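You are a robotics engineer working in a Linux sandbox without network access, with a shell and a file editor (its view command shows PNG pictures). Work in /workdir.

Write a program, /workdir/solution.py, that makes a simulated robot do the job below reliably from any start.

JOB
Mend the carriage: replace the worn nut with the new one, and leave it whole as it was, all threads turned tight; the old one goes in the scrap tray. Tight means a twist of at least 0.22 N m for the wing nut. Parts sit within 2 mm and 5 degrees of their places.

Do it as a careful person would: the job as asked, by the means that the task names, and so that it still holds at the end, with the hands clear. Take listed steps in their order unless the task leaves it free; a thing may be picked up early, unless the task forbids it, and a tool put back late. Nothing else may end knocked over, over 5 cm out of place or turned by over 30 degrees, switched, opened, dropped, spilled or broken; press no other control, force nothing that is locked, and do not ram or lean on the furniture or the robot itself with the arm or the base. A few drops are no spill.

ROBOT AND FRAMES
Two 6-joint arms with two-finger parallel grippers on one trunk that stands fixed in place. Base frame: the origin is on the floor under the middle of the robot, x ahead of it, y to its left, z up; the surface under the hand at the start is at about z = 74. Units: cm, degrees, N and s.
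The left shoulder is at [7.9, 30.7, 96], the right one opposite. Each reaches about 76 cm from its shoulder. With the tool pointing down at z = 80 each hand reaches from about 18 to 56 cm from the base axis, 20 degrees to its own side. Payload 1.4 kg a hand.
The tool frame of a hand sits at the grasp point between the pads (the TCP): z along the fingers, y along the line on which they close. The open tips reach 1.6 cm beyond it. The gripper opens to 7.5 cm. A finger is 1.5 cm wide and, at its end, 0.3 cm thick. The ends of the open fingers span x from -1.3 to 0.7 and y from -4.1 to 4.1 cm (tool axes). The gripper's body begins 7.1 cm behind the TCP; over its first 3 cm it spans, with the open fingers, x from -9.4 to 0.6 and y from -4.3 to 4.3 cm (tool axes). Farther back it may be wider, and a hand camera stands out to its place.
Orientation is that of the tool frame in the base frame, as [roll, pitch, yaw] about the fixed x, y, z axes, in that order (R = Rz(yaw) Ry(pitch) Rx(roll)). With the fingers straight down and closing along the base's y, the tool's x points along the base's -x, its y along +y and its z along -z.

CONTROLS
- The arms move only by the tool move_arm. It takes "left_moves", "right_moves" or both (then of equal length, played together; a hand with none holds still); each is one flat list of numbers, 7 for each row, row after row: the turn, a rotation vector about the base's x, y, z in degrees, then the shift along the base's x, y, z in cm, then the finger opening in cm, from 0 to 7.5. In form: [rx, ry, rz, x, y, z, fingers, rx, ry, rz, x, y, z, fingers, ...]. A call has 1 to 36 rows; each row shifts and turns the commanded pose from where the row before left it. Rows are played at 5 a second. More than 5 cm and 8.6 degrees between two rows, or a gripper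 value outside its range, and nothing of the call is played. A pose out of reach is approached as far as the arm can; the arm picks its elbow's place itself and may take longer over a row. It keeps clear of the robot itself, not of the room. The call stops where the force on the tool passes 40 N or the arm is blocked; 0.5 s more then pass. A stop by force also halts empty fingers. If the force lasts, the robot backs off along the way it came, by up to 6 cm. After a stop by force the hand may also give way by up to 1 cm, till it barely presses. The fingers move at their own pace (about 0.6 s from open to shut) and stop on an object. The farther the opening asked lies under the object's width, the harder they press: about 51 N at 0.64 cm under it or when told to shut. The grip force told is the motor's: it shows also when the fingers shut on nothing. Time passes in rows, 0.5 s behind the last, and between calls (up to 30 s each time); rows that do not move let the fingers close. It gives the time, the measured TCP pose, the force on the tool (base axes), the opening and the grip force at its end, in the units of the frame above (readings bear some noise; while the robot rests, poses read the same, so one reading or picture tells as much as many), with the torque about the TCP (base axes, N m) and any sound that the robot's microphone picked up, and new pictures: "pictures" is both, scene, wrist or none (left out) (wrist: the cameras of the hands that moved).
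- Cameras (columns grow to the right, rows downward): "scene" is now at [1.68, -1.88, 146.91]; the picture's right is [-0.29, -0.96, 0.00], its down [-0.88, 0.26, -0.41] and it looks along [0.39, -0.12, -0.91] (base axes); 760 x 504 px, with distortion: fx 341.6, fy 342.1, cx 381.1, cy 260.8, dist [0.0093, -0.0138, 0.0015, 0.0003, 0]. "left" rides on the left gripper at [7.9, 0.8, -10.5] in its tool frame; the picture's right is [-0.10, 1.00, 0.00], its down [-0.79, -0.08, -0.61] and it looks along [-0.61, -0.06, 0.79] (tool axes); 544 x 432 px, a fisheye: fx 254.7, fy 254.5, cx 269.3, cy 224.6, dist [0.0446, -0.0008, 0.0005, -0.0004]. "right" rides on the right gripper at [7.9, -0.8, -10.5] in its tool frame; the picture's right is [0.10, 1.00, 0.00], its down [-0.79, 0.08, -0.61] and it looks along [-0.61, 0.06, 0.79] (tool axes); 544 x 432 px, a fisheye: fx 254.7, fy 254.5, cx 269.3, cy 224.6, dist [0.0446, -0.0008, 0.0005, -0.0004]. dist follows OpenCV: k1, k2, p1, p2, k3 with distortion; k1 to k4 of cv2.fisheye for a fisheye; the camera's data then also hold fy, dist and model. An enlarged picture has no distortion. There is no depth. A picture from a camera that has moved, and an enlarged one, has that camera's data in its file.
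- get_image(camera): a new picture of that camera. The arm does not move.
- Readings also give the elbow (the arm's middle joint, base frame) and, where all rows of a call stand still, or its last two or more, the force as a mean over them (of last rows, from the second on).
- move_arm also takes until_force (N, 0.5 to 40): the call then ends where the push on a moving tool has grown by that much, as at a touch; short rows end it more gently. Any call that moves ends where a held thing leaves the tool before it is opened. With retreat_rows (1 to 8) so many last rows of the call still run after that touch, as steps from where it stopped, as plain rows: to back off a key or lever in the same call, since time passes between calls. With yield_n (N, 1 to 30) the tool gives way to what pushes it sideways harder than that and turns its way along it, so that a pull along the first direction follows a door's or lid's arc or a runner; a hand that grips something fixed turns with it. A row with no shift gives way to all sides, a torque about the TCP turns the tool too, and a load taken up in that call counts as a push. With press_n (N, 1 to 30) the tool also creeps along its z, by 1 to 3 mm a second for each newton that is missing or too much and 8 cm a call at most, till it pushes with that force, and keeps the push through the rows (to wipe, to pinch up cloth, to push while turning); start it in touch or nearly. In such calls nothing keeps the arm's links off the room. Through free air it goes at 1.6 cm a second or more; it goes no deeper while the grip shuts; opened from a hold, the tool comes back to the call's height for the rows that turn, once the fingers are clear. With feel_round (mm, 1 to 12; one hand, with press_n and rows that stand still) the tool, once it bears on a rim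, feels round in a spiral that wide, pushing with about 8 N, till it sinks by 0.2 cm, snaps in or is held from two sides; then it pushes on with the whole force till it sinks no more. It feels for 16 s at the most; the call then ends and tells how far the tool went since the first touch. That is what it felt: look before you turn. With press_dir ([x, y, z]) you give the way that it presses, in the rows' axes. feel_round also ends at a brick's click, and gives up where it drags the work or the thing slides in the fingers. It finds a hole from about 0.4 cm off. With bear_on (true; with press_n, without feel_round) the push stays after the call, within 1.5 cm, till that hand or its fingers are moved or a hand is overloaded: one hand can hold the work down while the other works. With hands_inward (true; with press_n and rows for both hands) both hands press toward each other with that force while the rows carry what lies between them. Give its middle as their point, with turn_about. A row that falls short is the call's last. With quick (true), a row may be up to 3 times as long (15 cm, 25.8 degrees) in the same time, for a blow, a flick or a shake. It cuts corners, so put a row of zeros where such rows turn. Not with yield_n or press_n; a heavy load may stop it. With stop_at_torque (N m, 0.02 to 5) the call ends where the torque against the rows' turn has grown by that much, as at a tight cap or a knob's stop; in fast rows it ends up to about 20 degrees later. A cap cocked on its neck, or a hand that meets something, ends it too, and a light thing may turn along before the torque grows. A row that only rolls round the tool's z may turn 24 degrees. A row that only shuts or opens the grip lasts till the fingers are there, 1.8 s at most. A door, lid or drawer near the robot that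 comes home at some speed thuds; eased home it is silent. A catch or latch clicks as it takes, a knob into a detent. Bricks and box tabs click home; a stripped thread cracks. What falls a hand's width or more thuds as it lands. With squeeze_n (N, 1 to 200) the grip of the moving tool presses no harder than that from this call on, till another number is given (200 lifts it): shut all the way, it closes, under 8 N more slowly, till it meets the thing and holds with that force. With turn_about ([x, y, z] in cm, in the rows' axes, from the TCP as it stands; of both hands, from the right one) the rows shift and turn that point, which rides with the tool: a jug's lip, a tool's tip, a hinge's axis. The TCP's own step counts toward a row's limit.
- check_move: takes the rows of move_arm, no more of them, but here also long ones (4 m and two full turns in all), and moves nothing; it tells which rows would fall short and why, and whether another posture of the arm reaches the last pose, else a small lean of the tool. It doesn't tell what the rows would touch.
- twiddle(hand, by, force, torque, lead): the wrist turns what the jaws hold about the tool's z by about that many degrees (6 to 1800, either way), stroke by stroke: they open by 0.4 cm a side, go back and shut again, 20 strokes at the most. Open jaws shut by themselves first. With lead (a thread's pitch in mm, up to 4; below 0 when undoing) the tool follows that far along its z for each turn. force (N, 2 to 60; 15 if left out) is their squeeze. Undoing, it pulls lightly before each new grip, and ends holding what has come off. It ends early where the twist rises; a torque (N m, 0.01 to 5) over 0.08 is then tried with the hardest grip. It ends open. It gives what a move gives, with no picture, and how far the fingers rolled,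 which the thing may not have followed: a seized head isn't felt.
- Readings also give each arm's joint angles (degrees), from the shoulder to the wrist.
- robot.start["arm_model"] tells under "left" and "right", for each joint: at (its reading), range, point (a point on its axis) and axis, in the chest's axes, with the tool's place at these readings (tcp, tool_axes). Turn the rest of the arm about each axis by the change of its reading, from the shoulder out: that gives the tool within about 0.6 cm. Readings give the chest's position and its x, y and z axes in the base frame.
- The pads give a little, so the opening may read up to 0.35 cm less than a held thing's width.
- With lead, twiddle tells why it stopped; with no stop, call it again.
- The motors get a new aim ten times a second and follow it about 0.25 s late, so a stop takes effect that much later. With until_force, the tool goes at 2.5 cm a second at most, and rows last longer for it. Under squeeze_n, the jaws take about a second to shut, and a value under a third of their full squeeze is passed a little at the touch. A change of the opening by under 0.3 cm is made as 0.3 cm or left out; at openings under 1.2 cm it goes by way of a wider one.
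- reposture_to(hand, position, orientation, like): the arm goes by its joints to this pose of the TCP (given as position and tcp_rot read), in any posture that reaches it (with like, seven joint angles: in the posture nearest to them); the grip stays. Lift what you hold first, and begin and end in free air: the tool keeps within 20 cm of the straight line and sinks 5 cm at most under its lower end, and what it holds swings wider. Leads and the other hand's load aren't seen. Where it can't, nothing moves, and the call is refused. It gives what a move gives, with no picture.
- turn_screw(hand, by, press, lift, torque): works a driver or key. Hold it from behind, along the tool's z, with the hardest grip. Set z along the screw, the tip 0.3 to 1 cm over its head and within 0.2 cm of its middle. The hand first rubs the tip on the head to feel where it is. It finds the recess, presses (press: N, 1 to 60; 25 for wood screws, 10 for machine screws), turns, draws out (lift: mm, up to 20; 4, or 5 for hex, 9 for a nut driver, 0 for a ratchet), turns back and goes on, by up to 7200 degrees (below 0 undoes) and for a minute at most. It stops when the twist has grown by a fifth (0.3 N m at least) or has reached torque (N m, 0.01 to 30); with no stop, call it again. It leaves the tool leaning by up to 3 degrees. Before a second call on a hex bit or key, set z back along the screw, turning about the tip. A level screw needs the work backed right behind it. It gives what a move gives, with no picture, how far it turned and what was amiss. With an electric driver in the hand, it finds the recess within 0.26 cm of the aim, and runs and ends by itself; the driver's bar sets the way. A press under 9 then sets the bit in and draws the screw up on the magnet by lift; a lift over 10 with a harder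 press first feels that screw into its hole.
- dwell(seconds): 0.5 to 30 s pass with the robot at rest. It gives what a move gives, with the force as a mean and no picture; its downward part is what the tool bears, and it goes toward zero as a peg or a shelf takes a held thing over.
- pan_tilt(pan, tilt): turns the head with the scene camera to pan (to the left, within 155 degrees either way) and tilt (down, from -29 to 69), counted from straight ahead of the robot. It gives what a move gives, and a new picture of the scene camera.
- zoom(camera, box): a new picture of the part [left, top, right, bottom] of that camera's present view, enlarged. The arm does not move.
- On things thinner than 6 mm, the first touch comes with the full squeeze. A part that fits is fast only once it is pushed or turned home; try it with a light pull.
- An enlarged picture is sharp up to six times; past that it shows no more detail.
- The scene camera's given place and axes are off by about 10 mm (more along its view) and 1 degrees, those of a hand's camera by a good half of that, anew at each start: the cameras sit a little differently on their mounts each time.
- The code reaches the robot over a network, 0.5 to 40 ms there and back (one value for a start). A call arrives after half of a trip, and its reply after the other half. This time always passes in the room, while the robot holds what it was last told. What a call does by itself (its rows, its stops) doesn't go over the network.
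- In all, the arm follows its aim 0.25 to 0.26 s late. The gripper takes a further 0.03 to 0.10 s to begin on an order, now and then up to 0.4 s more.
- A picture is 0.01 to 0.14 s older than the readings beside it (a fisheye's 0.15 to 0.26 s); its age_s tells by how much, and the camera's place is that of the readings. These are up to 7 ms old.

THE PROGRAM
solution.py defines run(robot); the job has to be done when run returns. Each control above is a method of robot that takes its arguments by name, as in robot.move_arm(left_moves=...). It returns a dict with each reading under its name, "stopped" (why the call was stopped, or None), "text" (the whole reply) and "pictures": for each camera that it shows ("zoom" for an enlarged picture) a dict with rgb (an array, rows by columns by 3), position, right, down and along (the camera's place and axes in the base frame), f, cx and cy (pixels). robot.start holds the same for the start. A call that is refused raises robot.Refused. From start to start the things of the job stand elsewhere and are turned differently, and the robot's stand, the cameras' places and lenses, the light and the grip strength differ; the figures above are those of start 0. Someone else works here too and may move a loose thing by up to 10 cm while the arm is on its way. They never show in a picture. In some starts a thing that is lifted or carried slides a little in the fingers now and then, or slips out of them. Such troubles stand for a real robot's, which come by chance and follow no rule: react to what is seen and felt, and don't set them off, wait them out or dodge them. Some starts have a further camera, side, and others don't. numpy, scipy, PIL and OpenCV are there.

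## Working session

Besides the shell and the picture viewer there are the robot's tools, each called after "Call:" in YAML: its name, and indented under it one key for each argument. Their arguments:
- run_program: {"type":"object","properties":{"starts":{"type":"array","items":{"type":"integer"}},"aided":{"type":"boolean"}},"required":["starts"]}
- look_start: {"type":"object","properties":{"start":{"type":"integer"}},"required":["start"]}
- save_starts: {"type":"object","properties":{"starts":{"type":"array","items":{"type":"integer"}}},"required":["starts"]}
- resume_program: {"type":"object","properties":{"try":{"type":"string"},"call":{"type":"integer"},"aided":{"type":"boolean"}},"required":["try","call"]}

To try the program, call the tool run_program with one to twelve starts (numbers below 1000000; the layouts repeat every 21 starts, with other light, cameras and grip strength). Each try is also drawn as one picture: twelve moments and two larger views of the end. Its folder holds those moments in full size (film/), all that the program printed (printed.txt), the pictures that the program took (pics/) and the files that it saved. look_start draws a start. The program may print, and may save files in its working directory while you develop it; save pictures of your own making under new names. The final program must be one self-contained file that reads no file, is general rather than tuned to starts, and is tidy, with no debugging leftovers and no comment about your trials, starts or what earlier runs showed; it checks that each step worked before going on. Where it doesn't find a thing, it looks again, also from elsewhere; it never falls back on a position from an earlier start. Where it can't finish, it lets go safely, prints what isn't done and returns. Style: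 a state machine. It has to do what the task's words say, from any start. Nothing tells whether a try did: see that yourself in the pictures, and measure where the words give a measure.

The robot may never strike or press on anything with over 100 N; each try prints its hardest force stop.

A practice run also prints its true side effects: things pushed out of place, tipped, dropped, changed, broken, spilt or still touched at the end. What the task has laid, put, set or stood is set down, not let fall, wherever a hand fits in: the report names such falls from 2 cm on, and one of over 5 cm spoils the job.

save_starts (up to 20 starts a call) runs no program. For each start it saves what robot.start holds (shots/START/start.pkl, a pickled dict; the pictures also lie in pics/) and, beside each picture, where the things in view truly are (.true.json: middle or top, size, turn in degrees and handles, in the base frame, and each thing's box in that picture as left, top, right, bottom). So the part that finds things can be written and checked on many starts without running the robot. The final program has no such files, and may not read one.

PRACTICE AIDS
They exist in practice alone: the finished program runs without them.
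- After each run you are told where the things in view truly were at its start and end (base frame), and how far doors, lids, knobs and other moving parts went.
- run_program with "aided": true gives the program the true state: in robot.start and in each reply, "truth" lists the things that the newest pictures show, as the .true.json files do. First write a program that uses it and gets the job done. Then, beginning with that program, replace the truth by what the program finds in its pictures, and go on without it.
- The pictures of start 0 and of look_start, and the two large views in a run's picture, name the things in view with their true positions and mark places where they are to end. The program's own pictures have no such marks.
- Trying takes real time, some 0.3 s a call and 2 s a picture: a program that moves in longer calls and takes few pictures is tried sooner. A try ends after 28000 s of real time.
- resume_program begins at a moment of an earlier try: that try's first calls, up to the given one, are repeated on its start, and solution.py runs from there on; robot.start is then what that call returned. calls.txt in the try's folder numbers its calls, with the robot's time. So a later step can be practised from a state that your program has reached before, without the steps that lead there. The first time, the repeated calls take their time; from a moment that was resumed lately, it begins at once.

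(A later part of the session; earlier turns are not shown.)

```bash
cd /workdir/dev; cat p3_models.py p4_arm.py
```

```text
# ---------------------------------------------------------------- shapes

def finger_edges(width):
    """The fingers' outer edges and ends as the hand's camera sees them."""
    edges = []
    for s in (-1, 1):
        for sections in (((1.35, .33), (-.6, .668)), ((-1.2, .792), (-3.5, 1.735))):
            ends = [(.62 - .006 * z, s * (width / 2 + thick), z) for z, thick in sections]
            edges.append(line(*ends[::-s], DARK, 10))
        y = s * (width / 2 + .19)
        edges.append(line((.61, y + .04, 1.6), (.61, y - .04, 1.6), DARK, 3))
    return np.vstack(edges)


FINGER = [(1.6, -.4, .3), (-.85, -2.8, .7), (-3.5, -7, 1.8), (-4.5, -9.4, 4)]  # z, back edge's x, thickness


def hand_solids(width, grow=.2):
    fingers = [hull([(x, s * (width / 2 + y), z) for z, back, thick in FINGER[i:i + 2]
                     for x in (.65, back) for y in (0, thick)], grow) for s in (-1, 1) for i in range(3)]
    return fingers + [hull(list(product((-9.4, .8), (-8, 8), (-4.5, -12))))]


def hand_points(width):
    """Points on the underside of the hand and its camera; the first four are the fingertips."""
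    fingers = [(x, s * (width / 2 + thick), z) for z, back, thick in FINGER for x in (.6, back) for s in (-1, 1)]
    body = product((.6, -4.4, -9.6), (-3, 0, 3), [-5.5])
    camera = product((2, 5, 7.5, 9.5), (-1.5, 1.5), [-10.8])
    return np.array([*fingers, *body, *camera])


@dataclass
class Grip:
    opening: float
    width: float
    middle: tuple            # of the fingertips, in the thing's frame
    yaw: float = None        # None if any will do
    on_flats: bool = True


@dataclass
class Shape:
    """A kind of thing, in a frame on its underside with y along its length."""
    edges: callable          # eye -> edge samples
    solids: list             # prisms that cover it
    size: tuple              # half width, half length, height
    tint: tuple              # range of its blueness, the table's being 1
    area: float              # of its patch of colour from above
    grips: tuple = (None,)   # the usual one, then spares for a cramped place
    side_grip: Grip = None   # for when it has tumbled
    least: float = .72       # share of its edges that a match must have


SINK = .06          # solids end this far under a top, so as not to hide its edges


def block(a, b, r, z0, z1, centre=(0, 0)):
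    return prism(rounded(a + .08, b + .08, r, centre=centre), z0, z1 - SINK)


STUDS = (-6.4, 6.4)
PITCH = .125        # of the studs' thread
THREAD = .7         # height over the plate at which a wing nut comes off its thread
PLATE_SEAT, NUT_SEAT, WING_SEAT, STUD_TOP, TRAY_FLOOR = 4., 3.2, 4.8, 5.93, .4

BASE_RIM = rounded(4.99, 10.48, 0, .4)
SCREW_RIMS = np.vstack([circle(.5, (x, y), 12) for x in (-3.895, 3.895) for y in (-9.39, 9.39)])
BOSS_RIM, LOBE_RIM = rounded(2.9, 3.39, .5), rounded(1.59, 7.99, .8)
BODY_RIM = np.r_[BOSS_RIM[(np.abs(BOSS_RIM[:, 0]) > 1.8)], LOBE_RIM[np.abs(LOBE_RIM[:, 1]) > 3.6]]
POCKET_RIM = rounded(2.275, 2.575, 0)
BODY = [block(2.9, 3.4, .5, 1.2, 4), block(1.6, 8, .8, 1.2, 4)] + [block(.4, .4, .4, 4, STUD_TOP, (0, y)) for y in STUDS]
PLATE_RIM = rounded(2.5, 8, .9)
WING = [(.64, .4), (.82, .38), (1.3, .6), (1.58, .85), (1.795, 1.15), (1.905, 1.8), (1.742, 2.115), (1.55, 2.19),
        (1.098, 2.19), (.642, 1.17)]
WING_SPAN = 3.8
WING_PARTS = [np.array([(x, s * r, z) for r, z in WING for x in (-.19, .19)]) for s in (-1, 1)]
WING_PARTS.append(lathe((.72, 0), (.853, .13), (.853, 1.075)))
WING_HULLS = [hull(part, -.02) for part in WING_PARTS]
FLANGE_RIM = np.array([(2.19 * np.sign(x), y, np.sign(x), 0) if abs(x) > 2.19 else (x, y, nx, ny)
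                       for x, y, nx, ny in circle(2.485, count=60)])
BARREL = lathe((1.8, .8), (1.8, 3.88), (1.65, 4))
BARREL_HULL = [hull(BARREL, -.02)]
NUT_PARTS = [BARREL, slab(FLANGE_RIM, 0, .8)]
NUT_HULLS = [hull(part, -.02) for part in NUT_PARTS]
FITTED_PARTS = [block(1.8, 1.8, 1.8, 4, 7.2), block(2.55, 8, .9, 4, 4.8)] \
    + [block(.9, 1.9, .9, 4.8, 7, (0, y)) for y in STUDS]
TRAY_CORNERS = slab(rounded(6, 6.5, 1), 0, 2.8)


def bare_carriage_edges(eye):
    edges = np.r_[rim(BASE_RIM[~facing(BASE_RIM, eye)], 1.16, NOT_BLUE), rim(SCREW_RIMS, 1.25, DARK),
                  rim(BODY_RIM, 3.98, LIGHT), rim(POCKET_RIM, 3.98, DARK)]
    return unhidden(edges, eye, BODY)


def whole_carriage_edges(eye, plate=shift(z=PLATE_SEAT)):
    outline = plate_edges(eye)
    outline[:, :3] = carry(plate, outline[:, :3])
    return unhidden(np.r_[bare_carriage_edges(eye), outline], eye, FITTED_PARTS)


def plate_edges(eye):
    return rim(PLATE_RIM, .755, WARM)


def wing_nut_edges(eye):
    side, top, bore = circle(.845, count=40), circle(.765, count=40), circle(.43)
    rings = [rim(side[facing(side, eye)], 1.07, LIGHT), rim(top[facing(top, eye)], 1.15, ANY),
             rim(circle(.515, count=40), 1.15, ANY), rim(bore[~facing(bore, eye)], 1.07, DARK)]
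    return unhidden(np.vstack([silhouette(part, eye, ANY, .12) for part in WING_PARTS] + rings), eye, WING_HULLS)


def ring_edges(z):
    return np.r_[rim(circle(1.66), z + 4.01, RED), rim(circle(1.14), z + 4.01, -RED)]


def barrel_edges(eye):
    edges = silhouette(BARREL, eye, ANY, .25)
    return edges[edges[:, 2] > 1.2]


def tumbled_nut_edges(eye):
    bores = [rim(circle(1.), z, ANY) for z in (0, 4)]
    return unhidden(np.vstack([silhouette(part, eye, ANY, .25) for part in NUT_PARTS] + bores), eye, NUT_HULLS)


def shows_top(eye):
    return eye[2] > 4 + .15 * norm(eye[:2])


def worn_nut_edges(eye):
    if not shows_top(eye):
        return tumbled_nut_edges(eye)
    sides = barrel_edges(eye)
    return np.r_[sides[sides[:, 2] < 3.8], ring_edges(0)]


def new_nut_edges(eye):
    if not shows_top(eye):
        return tumbled_nut_edges(eye)
    top, bore, near = circle(1.8, count=40), circle(1.), facing(FLANGE_RIM, eye)
    flange = np.r_[rim(FLANGE_RIM[near], .8, BRIGHT_RED), rim(FLANGE_RIM[~near], .8, WARM)]
    return np.r_[barrel_edges(eye), unhidden(flange, eye, BARREL_HULL),
                 rim(top[facing(top, eye)], 3.88, ANY), rim(bore[~facing(bore, eye)], 3.85, ANY)]


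def tray_edges(eye):
    return silhouette(TRAY_CORNERS, eye, WARM, .4)


ORANGE, BROWN, GREY = (-np.inf, -.6), (-np.inf, -.3), (-.8, .65)
NUT_SOLIDS = [block(2.2, 2.5, 2, 0, .8), block(1.8, 1.8, 1.8, .8, 4)]
TRAY_SOLIDS = [block(6, 6.5, 0, 0, TRAY_FLOOR)] + [block(.15, 6.5, 0, 0, 2.8, (x, 0)) for x in (-5.85, 5.85)] \
    + [block(6, .15, 0, 0, 2.8, (0, y)) for y in (-6.35, 6.35)]
WHOLE_CARRIAGE = Shape(whole_carriage_edges, BODY + [block(5, 10.5, 0, 0, 1.2)], (5, 10.5, 6), ORANGE, 85)
BARE_CARRIAGE = Shape(bare_carriage_edges, WHOLE_CARRIAGE.solids, (5, 10.5, 6), GREY, 210)
PLATE_GRIPS = [Grip(6.6, 5., (0, 0, .2), 90.)] + [Grip(7.5, 6.3, (0, y, .2), 0.) for y in (-4.85, 4.85)]
PLATE = Shape(plate_edges, [block(2.5, 8, .9, 0, .8)], (2.5, 8, .8), ORANGE, 70, PLATE_GRIPS)
WING_NUT = Shape(wing_nut_edges, [block(.85, .85, .85, 0, 1.1), block(.2, 1.9, .2, .4, 2.2)], (.85, 1.9, 2.2),
                 GREY, 4, [Grip(5.4, 1.7, (0, 0, .3), 90., False)], Grip(5.4, WING_SPAN, (0, 0, 1.6), 0.), .6)
WORN_NUT = Shape(worn_nut_edges, NUT_SOLIDS, (2.5, 2.5, 4), BROWN, 24,
                 [Grip(5.2, 3.6, (0, 0, 1.8))], Grip(6.4, 3.6, (0, 0, 2.8)))
NEW_NUT = replace(WORN_NUT, edges=new_nut_edges, tint=ORANGE)
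TRAY = Shape(tray_edges, TRAY_SOLIDS, (6, 6.5, 2.8), ORANGE, 170)


# ---------------------------------------------------------------- one arm

class Setback(Exception):
    """A step did not work as it should."""


class Arm:
    """An arm, its camera, and a Kalman filter for how far the true hand is from the read one.

    The filter's state is: joint offsets, joint play, a twist of the base and a twist of the tool.
    """
    SPREAD = np.r_[1.5, 2, 2.5, 2.5, 2.5, 3, .25, .4, .5, .5, .5, .4, .3, .3, 4, 4, 4, 1, .6, .6, .6, .15, .1, .2]
    FRICTION = np.array([1.5, 1.5, 1.5, .25, .25, 0])

    def __init__(self, robot, side):
        start = robot.start
        self.robot, self.side = robot, side
        self.sign = 1 if side == 'left' else -1
        self.chain = Chain(start['arm_model'][side], np.array(start['chest position']))
        self.state = np.zeros(24)
        self.cov = np.diag(self.SPREAD ** 2)
        self.q = self.chain.home
        self.read(start)
        self.aim, self.opening = self.reading, min(self.width, 7.5)
        picture = start['pictures'][side]
        self.lens = View(picture)
        axes = rot(rotvec(np.c_[picture['right'], picture['down'], picture['along']]))
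        self.mount = inv(self.reading) @ pose(picture['position'], axes)
        self.mount_doubt = spread(.7, .7, .7, .8, .8, .8)
        self.load, self.withdrawn, self.swinging, self.sightings, self.calibrations = None, False, False, 0, 0

    def read(self, reply):
        key = self.side + '_'
        roll, pitch, yaw = reply[key + 'tcp_rot']
        self.reading = pose(reply[key + 'position']) @ turn(z=yaw) @ turn(y=pitch) @ turn(x=roll)
        q = self.chain.inverse(self.reading, np.array(reply[key + 'joint angles'])[Chain.MOVING])[0]
        kept = np.exp(-np.abs(q - self.q).max() / 60)
        fade = np.r_[np.ones(6), np.full(6, kept), np.ones(12)]
        self.state = self.state * fade
        self.cov = self.cov * np.outer(fade, fade) + np.diag((1 - fade ** 2) * self.SPREAD ** 2)
        self.q, self.width, self.torque = q, reply[key + 'grip_width'], np.array(reply[key + 'torque'])
        self.hand = self.predict(self.state)
        self.reply = reply  # DEV

    def predict(self, x):
        return twist(x[12:18]) @ self.chain.forward(self.q + x[:6] + x[6:12])[0] @ twist(x[18:])

    @property
    def camera(self):
        return self.hand @ self.mount

    @property
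    def holds(self):
        return self.load is not None and abs(self.width - self.load.gap) < .7

    def learn(self, known, match, loose=False):
        """Take in a sighting of a thing at a known pose; of a loose thing, only its height and tilt count."""
        free = 100. if loose else 0.
        noise = inv(match.information + 1e-3 * np.eye(6)) + spread(.1, .1, .1, .01, .01, .01)
        noise += spread(loose * .5, loose * .5, free, free, free, loose * .08)

        def error(x):
            return untwist(inv(match.M) @ inv(self.predict(x) @ self.mount) @ known)

        x = self.state
        for _ in range(2):
            e = error(x)
            J = np.stack([error(x + 1e-2 * d) - e for d in np.eye(24)], 1) * 1e2
            gain = self.cov @ J.T @ inv(J @ self.cov @ J.T + noise)
            x = self.state - gain @ (e + J @ (self.state - x))
        self.state, self.cov = x, self.cov - gain @ J @ self.cov
        self.hand = self.predict(x)
        self.sightings += not loose

    def joints_for(self, H, near):
        x = self.state
        return self.chain.inverse(inv(twist(x[12:18])) @ H @ inv(twist(x[18:])), near, x[:6] + x[6:12])

    def slack(self, H, near):
        """Joint readings for H, and the degrees that they keep from their limits; negative out of reach."""
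        q, miss = self.joints_for(H, near)
        return q, -miss if miss > .02 else min((q - self.chain.low).min(), (self.chain.high - q).min())

    def send(self, rows, **options):
        moves = [float(v) for row in rows for v in row]
        reply = self.robot.move_arm(**{self.side + '_moves': moves}, pictures='none', **options)
        self.read(reply)
        for row in rows:
            self.aim = stepped(self.aim, row[:6])
        self.opening, self.withdrawn, self.swinging = rows[-1][6], False, True
        if reply['stopped'] or 'out of reach' in reply['text']:
            self.aim = self.reading
            if reply['stopped'] or np.array(rows)[:, :6].any():
                raise Setback(f"the {self.side} arm was stopped: {reply['stopped'] or 'out of reach'}")

    @property
    def lag(self):
        """How far friction and load keep the hand from its commanded pose."""
        return step_to(self.aim, self.reading)

    @property
    def lasting_lag(self):
        """The part of the lag that is too large to be friction, and so will stay during a longer move."""
        return self.lag - np.clip(self.lag, -self.FRICTION, self.FRICTION)

    def follow(self, poses, lag, opening=None, step=4.8, swing=8.4, bend=np.inf, **options):
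        """Move through true poses, allowing for this lag, with limits on each row's shift, turn and elbow bend."""
        opening = self.opening if opening is None else opening
        rows, q, at = [], self.q, self.aim
        for H in poses:
            elbow, q = q[2], self.joints_for(H, q)[0]
            goal = self.chain.forward(self.chain.inverse(stepped(self.chain.forward(q)[0], -lag), q)[0])[0]
            change = step_to(at, goal)
            count = int(max(norm(change[:3]) / swing, norm(change[3:]) / step, abs(q[2] - elbow) / bend)) + 1
            rows += [np.r_[change / count, opening]] * count
            at = goal
        for i in range(0, len(rows), 36):
            self.send(rows[i:i + 36], **options)

    def glide(self, goal):
        """A short move that starts and ends gently, so that the soft arm does not swing."""
        count = 4 + int(1.3 * norm(self.miss(goal)[3:]))
        eased = np.sin(np.linspace(0, np.pi / 2, count + 1)[1:]) ** 2
        self.follow([blend(self.hand, goal, u) for u in eased], self.lag)

    def nudge(self, *changes):
        """One small turn and shift of the commanded pose for each row."""
        self.follow([stepped(self.hand, change) for change in np.cumsum(changes, axis=0)], self.lag)

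    def lift(self, height):
        self.glide(shift(z=height) @ self.hand)

    def grip(self, opening, **options):
        self.send([np.r_[np.zeros(6), opening]], **options)

    def miss(self, H):
        return step_to(self.hand, H)

    def settle(self, H, across=.1, up=.12, tries=6):
        """Work the joints' friction out of the hand's pose."""
        for _ in range(tries):
            miss = self.miss(H)
            if norm(miss[3:5]) < across and abs(miss[5]) < up and norm(miss[:3]) < 8 * across:
                return
            if norm(miss[3:]) > 2.2:
                raise Setback(f'the {self.side} hand is held off its way')
            self.nudge(*[np.clip(miss * [.7, .7, .7, .8, .8, 1], -1, 1) / 4] * 4)

    def creep(self, H, step, give):
        """Go straight up or down to H, steering against drift, until the hand is held back by `give` cm."""
        way, steered, held = np.sign(self.miss(H)[5]), np.zeros(5), 0.
        for _ in range(40):
            miss = self.miss(H)
            if way * miss[5] < .05 or held > give:
                return
            steer = np.clip(steered + np.clip(.6 * miss[:5], -step, step), -.7 * give, .7 * give) - steered
            stride = np.clip(way * miss[5], step / 2, step)
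            self.nudge(*[np.r_[steer, way * stride] / 3] * 3)
            steered, held = steered + steer, max(0, held + stride - 2 * way * (miss[5] - self.miss(H)[5]))

    def ease_off(self, lag):
        """Take back a downward push until only this much of it is left."""
        if self.lag[5] > lag + .2:
            self.nudge(*[np.r_[np.zeros(5), self.lag[5] - lag] / 4] * 4)

    def steady(self):
        """Pictures are older than readings, so the arm has to have been at rest for a moment."""
        if self.swinging:
            self.read(self.robot.dwell(seconds=.5))
            self.swinging = False

    def zoom(self, points, margin=15):
        """An enlarged picture of the given true points."""
        self.steady()
        uv = self.lens.project(carry(inv(self.camera), points))
        low, high = np.clip([uv.min(0) - margin, uv.max(0) + margin], 0, self.lens.size)
        half = np.clip((high - low).max() / 2, 50, 170)
        middle = np.clip((low + high) / 2, half, self.lens.size - half)
        box = [int(v) for v in np.r_[middle - half, middle + half]]
        return View(self.robot.zoom(camera=self.side, box=box)['pictures']['zoom'])

    def look(self):
        self.steady()
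        return View(self.robot.get_image(camera=self.side)['pictures'][self.side])

    def calibrate(self):
        """Find where the camera truly sits from its picture of the fingers."""
        edges = finger_edges(self.width)
        view, guess = self.zoom(carry(self.hand, edges[:, :3]), 35), inv(self.mount)
        for start in scan(view, [guess], lattice(.15, 1.5, 1.5, 2.4), lambda eye: edges, 4):
            match = fit(view, guess, lambda eye: edges, self.mount_doubt, (8, 5, 3, 3), start=start)
            if match.share > .7:
                self.mount, self.mount_doubt = inv(match.M), inv(inv(self.mount_doubt) + match.information)
                self.calibrations += 1
```

```bash
cd /workdir/dev; cat p5_bench.py
```

```text
# ---------------------------------------------------------------- the things on the table

TABLE = 74.
TRUNK = 18.         # the robot's own body reaches this far forward
CELL = .25
GRID = np.stack(np.meshgrid(np.arange(TRUNK, 80, CELL), np.arange(-62, 56, CELL), indexing='ij'), -1)
UPRIGHT = spread(1.5, 1.5, 5, .5, .5, .5)
ANYHOW = spread(6, 6, 6, .5, .5, .5)
LOOSE = spread(10, 10, 20, 1.5, 1.5, 1.5)
ROUGH = spread(4, 4, 5, 3, 3, 3)
ON_STUD = spread(1.5, 1.5, 10, .05, .05, .3)
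TUMBLED = 35        # degrees of tilt


def on_grid(layer, points):
    index = np.round((points[..., :2] - GRID[0, 0]) / CELL).astype(int)
    return layer[tuple(np.moveaxis(np.clip(index, 0, np.array(layer.shape) - 1), -1, 0))]


def at_height(height):
    return np.dstack([GRID, np.full(GRID.shape[:2], TABLE + height)])


def chart(view, camera, height):
    """Blueness and lightness of a level plane in the picture; the table's are 1, and white has no blueness."""
    X = carry(inv(camera), at_height(height))
    red, green, blue = np.moveaxis(view.colours(view.project(X)), -1, 0)
    seen = view.shows(X) & (red + green + blue > 30) & (norm(X, axis=-1) < 3 * (camera[2, 3] - TABLE))
    blueness = 2 * np.log((blue + 1) / (red + 1))
    table = seen & (blueness > .3)
    if not table.any():
        raise Setback('the table is not in view')
    table &= blueness > np.percentile(blueness[table], 80) - .4
    return [np.where(seen, layer, np.nan)
            for layer in (1 + blueness - np.median(blueness[table]), green / np.median(green[table]))]


def patches(mask, low, high):
    """Connected parts of a chart's mask whose area lies between low and high."""
    count, labels, stats, _ = cv2.connectedComponentsWithStats(mask.astype(np.uint8))
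    return [labels == i for i in range(1, count) if low < stats[i, cv2.CC_STAT_AREA] * CELL ** 2 < high]


class Thing:
    """A thing rests at a pose, rides in a hand at an offset, or is lost."""

    def __init__(self, name, shape):
        self.name, self.shape, self.grip = name, shape, shape.grips[0]
        self.rest, self.holder, self.offset, self.gap, self.lost = None, None, None, None, True

    @property
    def pose(self):
        return self.holder.hand @ self.offset if self.holder else self.rest

    @property
    def tumbled(self):
        return self.shape.side_grip is not None and self.rest is not None and tilt(self.rest) > TUMBLED

    def lay(self, M):
        if self.holder:
            self.holder.load = None
        self.rest, self.holder, self.lost = M, None, False

    def ride(self, arm):
        """The closing fingers have centred the thing and squared it to their pads."""
        offset = inv(arm.hand) @ self.pose
        middle, square = carry(offset, self.grip.middle), np.zeros(3)
        if self.grip.yaw is not None and self.grip.on_flats:
            across = (offset @ turn(z=self.grip.yaw))[:3, 1]
            square = np.degrees(np.cross(across * np.sign(across[1]), (0, 1, 0)))
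        self.offset = pose(middle * (1, 0, 1)) @ turn(*square) @ pose(-middle) @ offset
        self.holder, self.gap, arm.load = arm, arm.width, self

    def headings(self, step):
        """Guesses at the heading of a lost thing; all of them look the same after half a turn."""
        return np.arange(-90, 90, step) + (0 if self.pose is None else heading(self.pose))

    def corners(self, margin=0.):
        a, b, height = self.shape.size
        return np.array(list(product((-a - margin, a + margin), (-b - margin, 0, b + margin), (0, height))))

    def grasp(self, M, yaw, lean, over=0.):
        """The tool's pose for a grip on this thing resting at M, or this far over it; the hand follows its tilt."""
        if self.tumbled:
            H = tool_at(carry(M, self.grip.middle), yaw, lean) @ shift(-.1, 0, -.8)
            return shift(z=over + max(0, TABLE + .1 - carry(H, hand_points(0))[:4, 2].min())) @ H
        upright = flat(M, M[2, 3])
        tips = carry(upright, self.grip.middle) + (0, 0, over + .5 * np.sin(np.radians(abs(lean))))
        return M @ inv(upright) @ tool_at(tips, yaw, lean) @ shift(-.1, 0, -1.6)


class Bench:
    """What the hands' cameras have shown of the table and the things on it."""

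    def __init__(self):
        self.carriage, self.tray = Thing('carriage', WHOLE_CARRIAGE), Thing('scrap tray', TRAY)
        self.plate = Thing('keeper plate', PLATE)
        self.worn, self.new = Thing('worn nut', WORN_NUT), Thing('new nut', NEW_NUT)
        self.wings = [Thing('wing nut', WING_NUT) for _ in STUDS]
        self.things = [self.carriage, self.tray, self.plate, self.worn, self.new, *self.wings]
        self.free = np.zeros(GRID.shape[:2], bool)
        self.white = self.free.copy()
        self.leaflet = np.zeros(self.free.shape)

    def seat(self, thing):
        """Where a part belongs on the carriage."""
        if thing in self.wings:
            return self.carriage.pose @ shift(0, STUDS[self.wings.index(thing)], WING_SEAT)
        return self.carriage.pose @ shift(z=PLATE_SEAT if thing is self.plate else NUT_SEAT)

    def height(self, thing):
        return thing.pose[2, 3] - self.seat(thing)[2, 3]

    def is_over_seat(self, thing, within=1.):
        return not thing.lost and norm((thing.pose - self.seat(thing))[:2, 3]) < within

    def is_seated(self, thing):
        return self.is_over_seat(thing, .25) and self.height(thing) < .25 and tilt(thing.pose) < 3

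    def is_scrapped(self):
        if self.worn.lost or self.tray.lost:
            return False
        return np.abs((inv(self.tray.pose) @ self.worn.pose)[:3, 3]).max() < 4.5

    def others(self, thing):
        return [other for other in self.things if other is not thing and not other.lost]

    def heights(self, points, margin, but=None):
        """How high the things reach under these points."""
        top = np.where(points[..., 0] < TRUNK, 25, on_grid(self.leaflet, points)) + TABLE
        for thing in self.others(but):
            if not thing.holder:
                X = carry(inv(flat(thing.pose, 0)), points)
                for S in thing.shape.solids:
                    inside = (X @ S[:-2, :3].T + S[:-2, 3]).max(-1) < margin
                    top = np.maximum(top, inside * (thing.pose[2, 3] - S[-2, 3] + SINK))
        return top

    def map(self, arm, view):
        """Note the bare table, and the leaflet as a slope that rises from its front edge."""
        blueness, lightness = chart(view, arm.camera, 0)
        self.free |= blueness > .75
        self.white |= (np.abs(blueness) < .5) & (lightness > 1.4) & (GRID[..., 0] > 30)
        self.leaflet[:] = 0
        unknown = self.heights(at_height(0), 3.) == TABLE
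        outline = np.zeros(self.free.shape, np.uint8)
        for patch in patches(self.white & ~self.free & unknown, 25, np.inf):
            cv2.fillConvexPoly(outline, cv2.convexHull(cv2.findNonZero(patch.astype(np.uint8))), 1)
        outline = cv2.dilate(outline & ~self.free, cv2.getStructuringElement(cv2.MORPH_ELLIPSE, (15, 15)))
        self.leaflet = outline * np.minimum(2 + 2.75 * CELL * np.cumsum(outline, axis=0), 27)

    def sight(self, arm, thing, guesses, offsets, doubt, view=None, least=None):
        """Fit the thing's edges near one of the guessed poses, moved by one of the offsets."""
        doffsets = offsets  # DEV
        step = max(np.diff(np.unique(offsets)).max(initial=0), .05)
        if view is None:
            reach = np.abs(offsets).max()
            view = arm.zoom(np.vstack([carry(M, thing.corners(reach)) for M in guesses]), 10)
        to_camera = inv(arm.camera)
        blockers = placed(hand_solids(arm.width), inv(arm.mount))
        for other in self.others(thing):
            blockers += placed(other.shape.solids, to_camera @ other.pose)
        gap = float(np.clip(.7 * step * view.f[0] / norm((to_camera @ guesses[0])[:3, 3]), 2, 8))
        model, offsets = thing.shape.edges, offsets @ to_camera[:3, :3].T
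        best = fit(view, to_camera @ guesses[0], model, doubt, (10, 6, 4, 3, 3), blockers)
        starts = [to_camera @ M for M in guesses]
        for _ in range(1 + (thing is self.new)):
            if best.share > .92 and best.count >= 50:
                break
            for M in scan(view, starts, offsets, model, gap, blockers, keep=3 + len(starts) // 200):
                match = fit(view, M, model, doubt, (round(3 * gap) + 2, round(1.5 * gap) + 2, 4, 3, 3), blockers)
                best = max(best, match, key=Match.worth)
            starts, offsets = [best.M @ turn(z=angle) for angle in sweep(90, 6)], lattice(.05, .05, .05, .05)
        if thing.holder and best.share < .9:    # seen end-on, a part fits nearly as well a little nearer or farther
            starts = [pose(stretch * best.M[:3, 3]) @ best.M for stretch in sweep(.045, .015)]
            best = max((fit(view, M, model, doubt, (4, 3, 3), blockers) for M in starts), key=Match.worth)
        dsight(self, arm, thing, guesses, doffsets, doubt, view, best)  # DEV
        return best if best.share > (least or thing.shape.least) and best.count >= 30 else None

    def see_carriage(self, arm, view=None):
        """Correct the arm's filter by the carriage, if enough of it is in view."""
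        C = self.carriage.pose
        X = carry(inv(arm.camera) @ C, self.carriage.corners())
        shown = arm.lens.shows(X).sum()
        eye = (inv(C) @ arm.camera)[:3, 3]
        if shown < 4 or norm(eye) > 48 or eye[2] < WING_SEAT + .35 * norm(eye[:2]):
            return False
        match = self.sight(arm, self.carriage, [C], lattice(.2, .8, .8), UPRIGHT, view)
        if not (match and norm((arm.camera @ match.M - C)[:3, 3]) < (1.5 if match.share > .85 else .5)):
            guesses = [C @ turn(z=angle) for angle in sweep(4, 4)]
            match = shown >= 8 and self.search_carriage(arm, guesses, lattice(.4, 3.2, 3.2, 2.4))
        if match:
            arm.learn(C, match)
        return bool(match)

    def search_carriage(self, arm, guesses, offsets):
        """A rough match, which a closer picture has to bear out."""
        rough = self.sight(arm, self.carriage, guesses, offsets, ROUGH, least=.45)
        if rough:
            guesses = [arm.camera @ pose(stretch * rough.M[:3, 3]) @ rough.M for stretch in sweep(.12, .03)]
            match = self.sight(arm, self.carriage, guesses, lattice(.2, .8, .8, .4), ROUGH, least=.83)
            if match and match.count > 80 and tilt(arm.camera @ match.M) < 12:
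                return match
        return None

    def cover(self, covered):
        """Count the plate's outline among the carriage's edges while it lies on its seat."""
        self.carriage.shape = BARE_CARRIAGE
        if covered:
            plate = flat(inv(self.carriage.pose) @ self.plate.pose, PLATE_SEAT)
            self.carriage.shape = replace(BARE_CARRIAGE, edges=partial(whole_carriage_edges, plate=plate))

    def accept(self, arm, thing, match, least=0.):
        """Take a match for the thing at rest, if it is one: upright on a level surface, or clearly seen on one."""
        if not match:
            return False
        M = arm.camera @ match.M
        if any(other.shape is thing.shape and norm((other.pose - M)[:2, 3]) < 1.5 for other in self.others(thing)):
            return False
        floor = TABLE if thing is self.tray else float(self.heights(M[:3, 3], 0, thing))
        if tilt(M) < 6 and abs(M[2, 3] - floor) < 1.2 and floor < TABLE + .5:
            arm.learn(flat(M, floor), match, loose=True)
            thing.lay(flat(arm.camera @ match.M, floor))
            return True
        X = carry(M, thing.corners(-.6))
        supported = X[:, 2].min() > TABLE - 2 and (X[:, 2] - self.heights(X, .5, thing)).min() < 1
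        if supported and match.share > least and match.count > 45:
            thing.lay(M)
            return True
        return False

    def see_again(self, arm, thing):
        """Measure a thing close to where it was last known to rest."""
        guesses = [spin(thing.pose, angle) for angle in sweep(8, 8)]
        if tilt(thing.pose) > 8:
            match = self.sight(arm, thing, guesses, lattice(.15, 1.5, 1.5, 1.2), LOOSE, least=.45)
            return self.accept(arm, thing, match)
        if self.is_over_seat(thing):
            return self.see_near_seat(arm, thing, max(1., 2 * self.height(thing)))
        return any(self.accept(arm, thing, self.sight(arm, thing, guesses, offsets, UPRIGHT))
                   for offsets in (lattice(.1, 1, 1), lattice(.15, 2.4, 2.4)))

    def see_near_seat(self, arm, thing, rise):
        """Measure a part that lies on the carriage, up to rise over its seat."""
        low = flat(thing.pose, self.seat(thing)[2, 3] + rise / 2)
        match = self.sight(arm, thing, [low @ turn(z=angle) for angle in sweep(5, 5)],
                           lattice(.1, .3, .3, rise / 2), UPRIGHT)
        if match:
            thing.lay(arm.camera @ match.M)
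        return bool(match)

    def see_on_stud(self, arm, wing):
        """Measure a wing nut's angle and height on its stud."""
        seat = self.seat(wing)
        view = arm.zoom(carry(seat, lattice(4, 4, 4)), 25)
        if not self.see_carriage(arm, view):
            self.see_plate_again(arm)
        guesses = [seat @ shift(z=.4) @ turn(z=angle) for angle in range(0, 180, 6)]
        for play in (0, .16):
            match = self.sight(arm, wing, guesses, lattice(.08, play, play, .56), ON_STUD, view)
            if match:
                wing.lay(arm.camera @ match.M)
                return True
        return False

    def see_plate_again(self, arm):
        """The plate may have shifted within its play."""
        self.cover(False)
        if self.see_carriage(arm):
            self.see_near_seat(arm, self.plate, .2)
        self.cover(True)

    def see_held(self, arm):
        """Measure how the load sits in the fingers."""
        thing, grip = arm.load, arm.hand @ shift(z=1.2)
        for tips, spins, reach in ((sweep(12, 4), [0], .6), (sweep(40, 5), sweep(10, 10), 1.2)):
            guesses = [grip @ turn(y=tip) @ inv(grip) @ thing.pose @ turn(z=z) for tip, z in product(tips, spins)]
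            match = self.sight(arm, thing, guesses, lattice(.1, reach, 0, reach) @ arm.hand[:3, :3].T, ANYHOW)
            if match:
                thing.offset = arm.mount @ match.M
                return True
        return False

    def candidates(self, arm, thing, view):
        """Middles of the patches of colour that may be this thing, the nearest to its last place first."""
        shape = WHOLE_CARRIAGE if thing is self.carriage else thing.shape
        height = WING_SEAT if thing is self.carriage else shape.size[2] / 2
        blueness, cells = chart(view, arm.camera, height)[0], at_height(height)
        mask = (shape.tint[0] < blueness) & (blueness < shape.tint[1])
        if thing is not self.carriage:
            eye, known = arm.camera[:3, 3], placed(hand_solids(arm.width, .5), arm.hand)
            for other in self.others(thing):
                if (other.shape.tint == GREY) == (shape.tint == GREY):
                    known += placed([S - (0, 0, 0, .3) for S in other.shape.solids], other.pose)
            mask[mask] = ~hidden(eye + (cells[mask] - eye) * (eye[2] - TABLE) / (eye[2] - TABLE - height), eye, known)
        mask = cv2.medianBlur(mask.astype(np.uint8), 5)
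        middles = [cells[patch].mean(0) for patch in patches(mask, shape.area / 4, shape.area * 2.5)]
        middles = [p for p in middles if not on_grid(self.leaflet, p)]
        last = arm.hand if thing.pose is None else thing.pose
        return sorted(middles, key=lambda p: norm(p - last[:3, 3]))[:4]

    def hunches_standing(self, thing, middles):
        """Guesses, offsets and doubt for a thing that stands on the table at one of these middles."""
        step, reach = (.4, 3.2) if thing.shape.area > 50 else (.15, 1.5)
        for x, y, _ in middles:
            guesses = [shift(x, y, TABLE) @ turn(z=angle) for angle in thing.headings(10)]
            yield guesses, lattice(step, reach, reach), UPRIGHT

    def hunches_on_top(self, thing):
        """The same for the level tops of the other things round its last place."""
        places = lattice(CELL, 11, 11) + flat(thing.pose, 0)[:3, 3]
        floors = self.heights(places, 0, thing)
        for floor, count in zip(*np.unique(floors, return_counts=True)):
            if TABLE < floor < TABLE + 5 and count * CELL ** 2 > 15:
                level = places[floors == floor]
                middle = level[np.argmin(norm(level - level.mean(0), axis=1))]
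                guesses = [pose(middle) @ shift(z=floor) @ turn(z=angle) for angle in thing.headings(12)]
                yield guesses, level - middle, ANYHOW

    def hunches_tumbled(self, thing, middles, eye):
        """The same for a part that leans on something or lies on its side."""
        half, flat_part = thing.shape.size[2] / 2, thing is self.plate
        turns = [R @ turn(z=angle) for R in attitudes(75 if flat_part else 180)
                 for angle in thing.headings(10 if flat_part else 20)]
        offsets = lattice(.4, 2, 2) if flat_part else lattice(.15, .9, .9)
        for middle in middles:
            ray = middle + np.linspace(.4, 0, 30)[:, None] * (eye - middle)
            middle = ray[ray[:, 2] < self.heights(ray, 0, thing) + half + .7][0]
            yield [pose(middle) @ R @ shift(z=-half) for R in turns], offsets, LOOSE

    def spot(self, arm, thing, hunches):
        """Follow the hunches and take the best match; one that stands upright on something has to be clear."""
        matches = []
        for match in filter(None, (self.sight(arm, thing, *hunch) for hunch in hunches)):
            matches.append(match)
            if match.share > .95 and match.count > 70:
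                break
        return any(self.accept(arm, thing, match, .82 * (tilt(arm.camera @ match.M) < 8))
                   for match in sorted(matches, key=Match.worth, reverse=True))

    def spot_on_seat(self, arm, thing):
        """See if a lost part has dropped back to where it belongs."""
        seat = self.seat(thing)
        if thing is self.tray or norm((thing.pose - seat)[:2, 3]) > 12:
            return False
        if thing in self.wings:
            return self.see_on_stud(arm, thing)
        guesses = [seat @ shift(z=1) @ turn(z=angle) for angle in sweep(10, 5)]
        match = self.sight(arm, thing, guesses, lattice(.2, 1.2, 1.2, 1.2), ANYHOW, least=.85)
        if match:
            thing.lay(arm.camera @ match.M)
        return bool(match)

    def search(self, arm, thing, close):
        """Try every way of spotting a lost thing; close to its last place, also on top of the others."""
        self.see_carriage(arm)
        middles = self.candidates(arm, thing, arm.look())
        hunches = list(self.hunches_standing(thing, middles))
        if thing is not self.tray:
            hunches += self.hunches_tumbled(thing, middles[:2], arm.camera[:3, 3])
            hunches += self.hunches_on_top(thing) if close else []
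        return close and self.spot_on_seat(arm, thing) or self.spot(arm, thing, hunches)

    def call_roll(self, arm):
        """Notice a thing that has been moved by the bare table in its place."""
        view = arm.look()
        for thing in self.others(arm.load):
            if abs(thing.pose[2, 3] - TABLE) < .1:
                blueness = chart(view, arm.camera, thing.shape.size[2] / 2)[0]
                if (on_grid(blueness, carry(thing.pose, lattice(CELL, 1.5, 1.5))) > .75).all():
                    thing.lost = True
                    raise Setback(f'the {thing.name} has been moved')

    def spot_carriage(self, arm):
        """Search a wide picture for the carriage while the camera's pose is still rough."""
        eye = arm.camera[:3, 3]
        for middle in self.candidates(arm, self.carriage, arm.look()):
            guesses = [pose(middle + stretch * (middle - eye)) @ shift(z=-WING_SEAT) @ turn(z=angle)
                       for stretch in sweep(.14, .07) for angle in range(-90, 90, 6)]
            match = self.search_carriage(arm, guesses, lattice(.6, 4.2, 4.2))
            if match:
                if self.carriage.lost:
                    self.carriage.lay(flat(arm.camera @ match.M, TABLE))
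                    for part in (self.plate, self.worn, *self.wings):
                        part.lay(self.seat(part))
                flip = round(heading(inv(self.carriage.pose) @ arm.camera @ match.M) / 180) * 180
                arm.learn(self.carriage.pose @ turn(z=flip), match)
                return
```

```bash
cd /workdir/dev; cat p6_job.py
```

```text
# ---------------------------------------------------------------- choosing and making moves

YAWS = np.arange(-135, 136, 7.5)
LEANS = (12, 18, 24, 30, 36, 42, 48, 0, -12, -18, -24, -30)
HOVER = 3.5
TIP = 4.5           # degrees by which the new nut is tipped to enter its pocket
DOWN = np.array([0, 0, 0, 0, 0, -1.])
NO_WAY = 100.
FULL_SQUEEZE = 200
LOOKOUTS = [  # x, y (to the arm's own side), z, yaw, lean, opening
    (37, 12, 96, -10, 18, 7.5), (36, 28, 96, -10, 22, 2.5), (31, 24, 95, -20, 0, 5), (35, 0, 95, -30, 10, 6.5),
    (42, 20, 94, 20, 25, 3.5), (34, 38, 94, 15, 10, 7), (44, 6, 94, -40, 25, 4.5), (27, 10, 94, -50, 0, 3)]
VANTAGES = [(0, 7.5), (35, 3.5), (-25, 6), (18, 2.5), (-12, 5), (45, 7)]   # yaw to the arm's own side, opening


@dataclass
class Plan:
    cost: float
    arm: Arm
    lean: float
    yaw: float      # of the tool as it takes the thing
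    goal: np.ndarray


class Handler:
    """Finds, picks, carries and puts things with either arm."""

    def __init__(self, robot):
        self.arms = [Arm(robot, side) for side in ('left', 'right')]
        self.bench = Bench()

    def travel(self, arm, goal, opening=None):
        """Go to a pose low over the things, with the other arm out of the way."""
        for other in self.arms:
            if other is not arm:
                self.withdraw(other)
        self.skim(arm, goal, opening)

    def withdraw(self, arm):
        if not arm.withdrawn:
            self.skim(arm, tool_at((30, arm.sign * 40, TABLE + 22)))
            arm.withdrawn = True

    def skim(self, arm, goal, opening=None):
        points = hand_points(max(arm.width, opening or 0))
        room, step = 3., 3.5
        if arm.load:
            load = np.r_[lattice(2, *arm.load.shape.size[:2]), arm.load.corners()]
            points = np.r_[points, carry(arm.load.offset, load)]
            room, step, opening = 1.4, 2., None
        routes, length = [], norm(arm.miss(goal)[3:5]) + 1
        for detour in (0, 5, 10) if length > 20 else (0,):
            path = np.array([arm.hand] + between(arm.hand, goal, step * length / (length + detour)))
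            path[:, 0, 3] -= detour * np.sin(np.linspace(0, np.pi, len(path)))
            X = np.array([carry(H, points) for H in path])
            lift = np.maximum((self.bench.heights(X, 2.) + room - X[..., 2]).max(1), 0)
            path[:, 2, 3] = np.maximum(path[:, 2, 3], maximum_filter1d((path[:, 2, 3] + lift) * (lift > 0), 3))
            routes.append((lift.max() + 2 * lift.mean() + .2 * detour, detour, path))
        path = min(routes)[2]
        if path[0, 2, 3] > arm.hand[2, 3] + .3:
            arm.glide(path[0])
        lag = (arm.lag if arm.load else arm.lasting_lag) + DOWN * np.clip(arm.lag[5], 0, .8)
        arm.follow([blend(path[0], path[1], .4), *path[1:-1], blend(path[-2], path[-1], .6), path[-1]], lag, opening,
                   step + .5)
        if abs(arm.miss(goal)[5]) > .8:
            arm.glide(goal)

    def costs(self, arm, thing, M, lean, hover=HOVER):
        """How awkward a grip on the thing at M is, for each of the tool's yaws."""
        costs = np.full(len(YAWS), NO_WAY)
        offset = M[:2, 3] - arm.chain.points[0, :2]
        if norm(offset) > 75:
            return costs
        ahead = np.degrees(np.arctan2(offset[1], offset[0]))
        poses = [thing.grasp(M, yaw, lean) for yaw in YAWS]
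        X = np.array([carry(H, hand_points(thing.grip.opening)) for H in poses])
        room = X[..., 2] - self.bench.heights(X, .8, thing)
        room = np.minimum(room[:, :4].min(1) + 2.5, room[:, 4:].min(1))
        room[(X[:, :4, 2] < self.bench.heights(X[:, :4], .2, thing) - .4).any(1)] = 0
        first = np.argmin(np.abs(YAWS - ahead))
        for indices in (range(first, len(YAWS)), range(first, -1, -1)):
            q = arm.chain.home
            for i in indices:
                q, slack = arm.slack(poses[i], q)
                if slack > 2:
                    slack = min(slack, arm.slack(shift(z=hover) @ poses[i], q)[1] + 1.5)
                if slack < -8:
                    break
                if slack > 2 and room[i] > 1.2:
                    costs[i] = abs(lean) / 12 + abs(YAWS[i] - ahead) / 120 + 14 / slack + max(0, 2.4 - room[i])
        return costs

    def best_put(self, thing, costs, yaw, goal, any_heading):
        """Cost and pose for putting down at goal a thing gripped at this yaw; the plate keeps its ends' places."""
        M, period = thing.pose, 360 if thing is self.bench.plate else 180
        needed = wrap(heading(goal) - heading(M), period)
        turns = YAWS - yaw if any_heading else needed + np.array([-period, 0, period])
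        total = np.interp(yaw + turns, YAWS, costs, NO_WAY, NO_WAY) + np.abs(turns) / 180
        return total.min(), pose(goal[:3, 3]) @ turn(z=heading(M) + turns[total.argmin()])

    def plan(self, thing, grip, goal, any_heading):
        """The best way for one arm to take a thing to goal with this grip, or None."""
        thing.grip, M, plans = grip, thing.pose, []
        yaws = YAWS if grip.yaw is None else wrap(heading(M) + grip.yaw, 180) + np.array([-180, 0, 180])
        for lean, arm in product(LEANS, self.arms):
            if plans and min(plan.cost for plan in plans) < lean / 6 + .5:
                break
            takes = np.interp(yaws, YAWS, self.costs(arm, thing, M, lean), NO_WAY, NO_WAY)
            if takes.min() < 10:
                puts = self.costs(arm, thing, goal, lean)
                if thing is self.bench.new:
                    puts = np.maximum(puts, self.costs(arm, thing, goal, lean - 1.5 * TIP))
                for yaw, take in zip(yaws, takes):
                    put, end = self.best_put(thing, puts, yaw, goal, any_heading)
                    if max(take, put) < 10:
                        plans.append(Plan(take + put, arm, lean, yaw, end))
        return min(plans, key=lambda plan: plan.cost, default=None)

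    def spots(self, thing, near):
        """Bare places on the table, with room for the fingers, nearest first."""
        bench = self.bench
        a, b = thing.shape.size[:2] if thing is bench.plate else (2.5, 2.5)
        R = flat(bench.carriage.pose, 0)[:3, :3]
        places = lattice(1.5, 12, 33) + (38, 0, TABLE)
        places = places[on_grid(bench.free, places[:, None] + lattice(1, a + 1, b + 1) @ R.T).all(1)]
        around = lattice(1.5, a + 2.5, b + 1.5) @ R.T
        places = places[(bench.heights(places[:, None] + around, 1.2, thing) < TABLE + .1).all(1)]
        spots = []
        for place in sorted(places, key=lambda p: norm(p[:2] - near[:2])):
            if len(spots) < 10 and all(norm(place - spot[:3, 3]) > 4 for spot in spots):
                spots.append(pose(place, R))
        return spots

    def look_out(self, arm, x, y, z, yaw, lean, opening):
        self.travel(arm, tool_at((x, arm.sign * y, z), arm.sign * yaw, lean), opening)

    def look_at(self, thing, yaw=0., opening=7.5, arm=None):
        """Point a hand's camera, by default the nearer one's, at the thing's last place."""
        x, y = thing.pose[:2, 3]
        arm = arm or self.arms[int(y < 0)]
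        shoulder = arm.chain.points[0, :2]
        offset = np.array([np.clip(x, 32, 54), y]) - shoulder
        reach, ahead = np.clip(norm(offset) - 2, 26, 54), np.degrees(np.arctan2(offset[1], offset[0]))
        place = shoulder + offset * reach / norm(offset)
        self.travel(arm, tool_at((*place, TABLE + 16), ahead + arm.sign * yaw, reach - 26), opening)
        return arm

    def find_near(self, thing):
        thing.lost = True
        return any(self.bench.search(self.look_at(thing, *vantage), thing, close=True) for vantage in VANTAGES[:3])

    def find(self, thing):
        """Look for a lost thing: round its last place, then all over the table, where a close look has to agree."""
        last = thing.pose
        if last is not None and self.find_near(thing):
            return
        for arm, lookout in product(self.arms, LOOKOUTS):
            self.look_out(arm, *lookout)
            if self.bench.search(arm, thing, close=False) and self.find_near(thing):
                return
            thing.rest = last
        raise Setback(f'the {thing.name} was not found')

    def close_on(self, arm, H, width, squeeze=FULL_SQUEEZE):
        """Shut the fingers; True if they stop on something this wide, and the hand has not crept up from H."""
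        arm.grip(0, squeeze_n=squeeze)
        if arm.width > width + .25:
            arm.grip(0)
        return abs(arm.width - width + .1) < .35 and arm.miss(H)[5] > -.33

    def check_load(self, arm):
        if not arm.holds:
            raise Setback(f'the {arm.load.name} slipped out of the fingers')

    def hand_for(self, arm, M, exact=True):
        """The hand's pose that brings the load, as it now sits in the fingers, to M."""
        self.check_load(arm)
        if not self.bench.see_held(arm) and exact:
            raise Setback(f'the {arm.load.name} is not seen in the fingers')
        dinsert(self.bench, arm, arm.load, M)  # DEV
        return M @ inv(arm.load.offset)

    def pick(self, thing, plan):
        arm, bench = plan.arm, self.bench
        start = thing.pose

        def grasp(over):
            turned = 0 if thing.grip.yaw is None else heading(thing.pose @ inv(start))
            return thing.grasp(thing.pose, plan.yaw + turned, plan.lean, over)

        def look():
            bench.see_carriage(arm)
            if not bench.see_again(arm, thing):
                thing.lost = True
                raise Setback(f'the {thing.name} is not where it was')

        self.travel(arm, grasp(HOVER), thing.grip.opening)
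        look()
        arm.glide(grasp(.4))
        higher = 0.
        for _ in range(6):
            look()
            arm.settle(grasp(higher))
            if self.close_on(arm, grasp(higher), thing.grip.width) or thing.tumbled and arm.width > 1:
                thing.ride(arm)
                return self.lift_clear(arm)
            higher += .15 * (arm.width > thing.grip.width)
            arm.grip(thing.grip.opening)
        raise Setback(f'the grip on the {thing.name} missed')

    def lift_clear(self, arm):
        """Raise the load straight off whatever passes through it."""
        self.check_load(arm)
        thing, bench = arm.load, self.bench
        clear = thing.pose[2, 3] + .6
        if bench.is_over_seat(thing):
            clear = bench.seat(thing)[2, 3] + self.entry(thing) + .4
        if thing.pose[2, 3] < clear:
            arm.creep(shift(z=clear - thing.pose[2, 3]) @ arm.hand, .8, 3.)
        self.check_load(arm)
        bench.see_held(arm)
        if thing.pose[2, 3] < clear - .4:
            raise Setback(f'the {thing.name} did not come up with the hand')

    def entry(self, thing):
        """The height over its seat at which a part first meets the carriage."""
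        if thing in self.bench.wings:
            return STUD_TOP - WING_SEAT
        return NUT_SEAT + NEW_NUT.size[2] - PLATE_SEAT if thing is self.bench.plate else PLATE_SEAT - NUT_SEAT

    def bring(self, arm, goal, over):
        self.bench.call_roll(arm)
        self.travel(arm, shift(z=over) @ goal @ inv(arm.load.offset))
        self.check_load(arm)
        self.bench.see_carriage(arm)

    def release(self, arm, M, free):
        """Open the fingers once the hand's lag is nearly what it was in free air."""
        thing = arm.load
        arm.ease_off(free + .5)
        thing.lay(M)
        arm.grip(thing.grip.opening)
        arm.lift(HOVER)
        self.bench.see_carriage(arm)

    def let_go(self, arm):
        """Lower whatever the hand holds until it rests, open the fingers and lift them clear."""
        thing = arm.load
        if thing and arm.width > .2:
            arm.creep(shift(z=TABLE - thing.pose[2, 3]) @ arm.hand, .6, .8)
        if thing:
            thing.lay(thing.pose)
            thing.lost = True
        arm.grip(arm.opening or min(arm.width + 1.6, 7.5))
        if arm.hand[2, 3] < TABLE + 12:
            arm.lift(HOVER)

    def set_down(self, arm, goal):
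        """Stand the load on a level surface."""
        thing = arm.load
        arm.glide(shift(z=.3) @ self.hand_for(arm, goal, exact=False))
        free = arm.lag[5]
        arm.creep(shift(z=-.3) @ self.hand_for(arm, goal, exact=False), .4, .7)
        self.check_load(arm)
        self.bench.see_held(arm)
        if min(thing.pose[2, 3], carry(arm.hand, hand_points(arm.width))[:, 2].min()) > goal[2, 3] + .6:
            raise Setback(f'the {thing.name} met something on its way down')
        self.release(arm, flat(thing.pose, goal[2, 3]), free)
        if not self.bench.see_again(arm, thing):
            thing.lost = True
            raise Setback(f'the {thing.name} does not stand where it was put')

    def slide_in(self, arm, target):
        """Slide the load towards the target until it sinks; the push stays light, or friction would hold it."""
        level = arm.hand[2, 3]
        for _ in range(10):
            across = np.clip(.5 * (target - arm.load.pose)[:2, 3], -.25, .25)
            arm.nudge(*[np.r_[0, 0, 0, across, min(-.02, level - arm.hand[2, 3])] / 3] * 3)
            if arm.hand[2, 3] < level - .25 or norm(across) < .08:
                return

    def insert(self, arm, goal):
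        """Lower the load onto its seat; the nut, which has no lead-in, is tipped into a corner of its pocket."""
        thing, bench = arm.load, self.bench
        entry, home = self.entry(thing), THREAD if thing in bench.wings else 0

        def hand_for(M, height):
            bench.see_carriage(arm)
            return shift(z=height) @ self.hand_for(arm, M)

        self.bring(arm, goal, entry + 1.5)
        x, y = np.sign((inv(goal) @ arm.hand)[:2, 2]) * (thing is bench.new)
        tipped = goal @ shift(-.18 * x, -.18 * y) @ turn(-TIP * y, TIP * x)
        for _ in range(6):
            arm.glide(hand_for(tipped, entry + .7))
            arm.settle(hand_for(tipped, entry + .5), .07, .3, 5)
            free = arm.lag[5]
            arm.creep(hand_for(tipped, home - .15), .3, .6)
            for sticks in range(3):
                H = hand_for(goal, home - .15)
                if bench.height(thing) < home + min(.45, (entry - home) * .55):
                    if tilt(thing.pose) > 3:
                        arm.glide(H)
                    return self.release(arm, flat(thing.pose, goal[2, 3] + home), free + .3)
                if sticks < 2:
                    arm.ease_off(free + .2)
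                    self.slide_in(arm, goal @ shift(.15 * x, .15 * y))
                    arm.creep(H, .3, .5)
            arm.ease_off(free)
            self.lift_clear(arm)
        raise Setback(f'the {thing.name} does not go in')

    def set_aside(self, arm):
        """Stand the load on the nearest bare place."""
        thing = arm.load
        lean = np.degrees(np.arccos(-(inv(thing.offset))[2, 2]))
        for spot in self.spots(thing, thing.pose[:3, 3]):
            cost, goal = self.best_put(thing, self.costs(arm, thing, spot, lean), yaw_of(arm.hand), spot,
                                       thing is not self.bench.plate)
            if cost < 10:
                self.bring(arm, goal, 1.4)
                return self.set_down(arm, goal)
        raise Setback(f'there is no room for the {thing.name}')

    def park(self, thing, near):
        """Move a thing to a bare place near this point."""
        for grip, spot in product(thing.shape.grips, self.spots(thing, near)):
            plan = self.plan(thing, grip, spot, thing is not self.bench.plate)
            if plan:
                self.pick(thing, plan)
                self.bring(plan.arm, plan.goal, 1.4)
                return self.set_down(plan.arm, plan.goal)
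        raise Setback(f'the {thing.name} cannot be reached')

    def swings(self, thing, arm, way):
        """The widest swing of the hand's lean, down (way 1) or up (way -1), that rights a tumbled thing."""
        top, leans = thing.pose[:3, 2], sorted(LEANS)[::-way]
        askew = np.abs(wrap(YAWS - np.degrees(np.arctan2(-way * top[1], -way * top[0]))))
        for take in leans:
            misses = askew + NO_WAY * (self.costs(arm, thing, thing.pose, take) > 12)
            if misses.min() > 16:
                continue
            for lean, spot in product(leans[::-1], self.spots(thing, np.array([34, arm.sign * 14]))[:3]):
                costs = self.costs(arm, thing, spot, lean)
                if costs.min() < 10 and way * (take - lean) < tilt(thing.pose) + 6:
                    goal = thing.grasp(spot, YAWS[costs.argmin()], lean)
                    return [Plan(way * (lean - take), arm, take, YAWS[misses.argmin()], goal)]
        return []

    def stand_up(self, thing):
        """Take a tumbled thing from its top side and let it go as nearly upright as the hand can lean."""
        for _ in range(5):
            if not thing.tumbled:
                return
            thing.grip = thing.shape.side_grip
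            plans = [plan for arm in self.arms for way in (1, -1) for plan in self.swings(thing, arm, way)]
            if not plans:
                break
            plan = min(plans, key=lambda plan: plan.cost)
            dplan(thing, plan)  # DEV
            self.pick(thing, plan)
            self.travel(plan.arm, shift(z=2) @ plan.goal)
            self.let_go(plan.arm)
            self.find(thing)
        raise Setback(f'the {thing.name} lies on its side')

    def fetch(self, thing, goal, any_heading):
        """Pick a thing up so that it can be put at goal, by way of the table's middle if need be."""
        for _ in range(2):
            plan = self.plan(thing, thing.shape.grips[0], goal, any_heading)
            dplan(thing, plan)  # DEV
            if plan and plan.lean <= 36:
                self.pick(thing, plan)
                return plan
            self.park(thing, np.array([40., 0]))
        raise Setback(f'the {thing.name} cannot be brought to its place')
```

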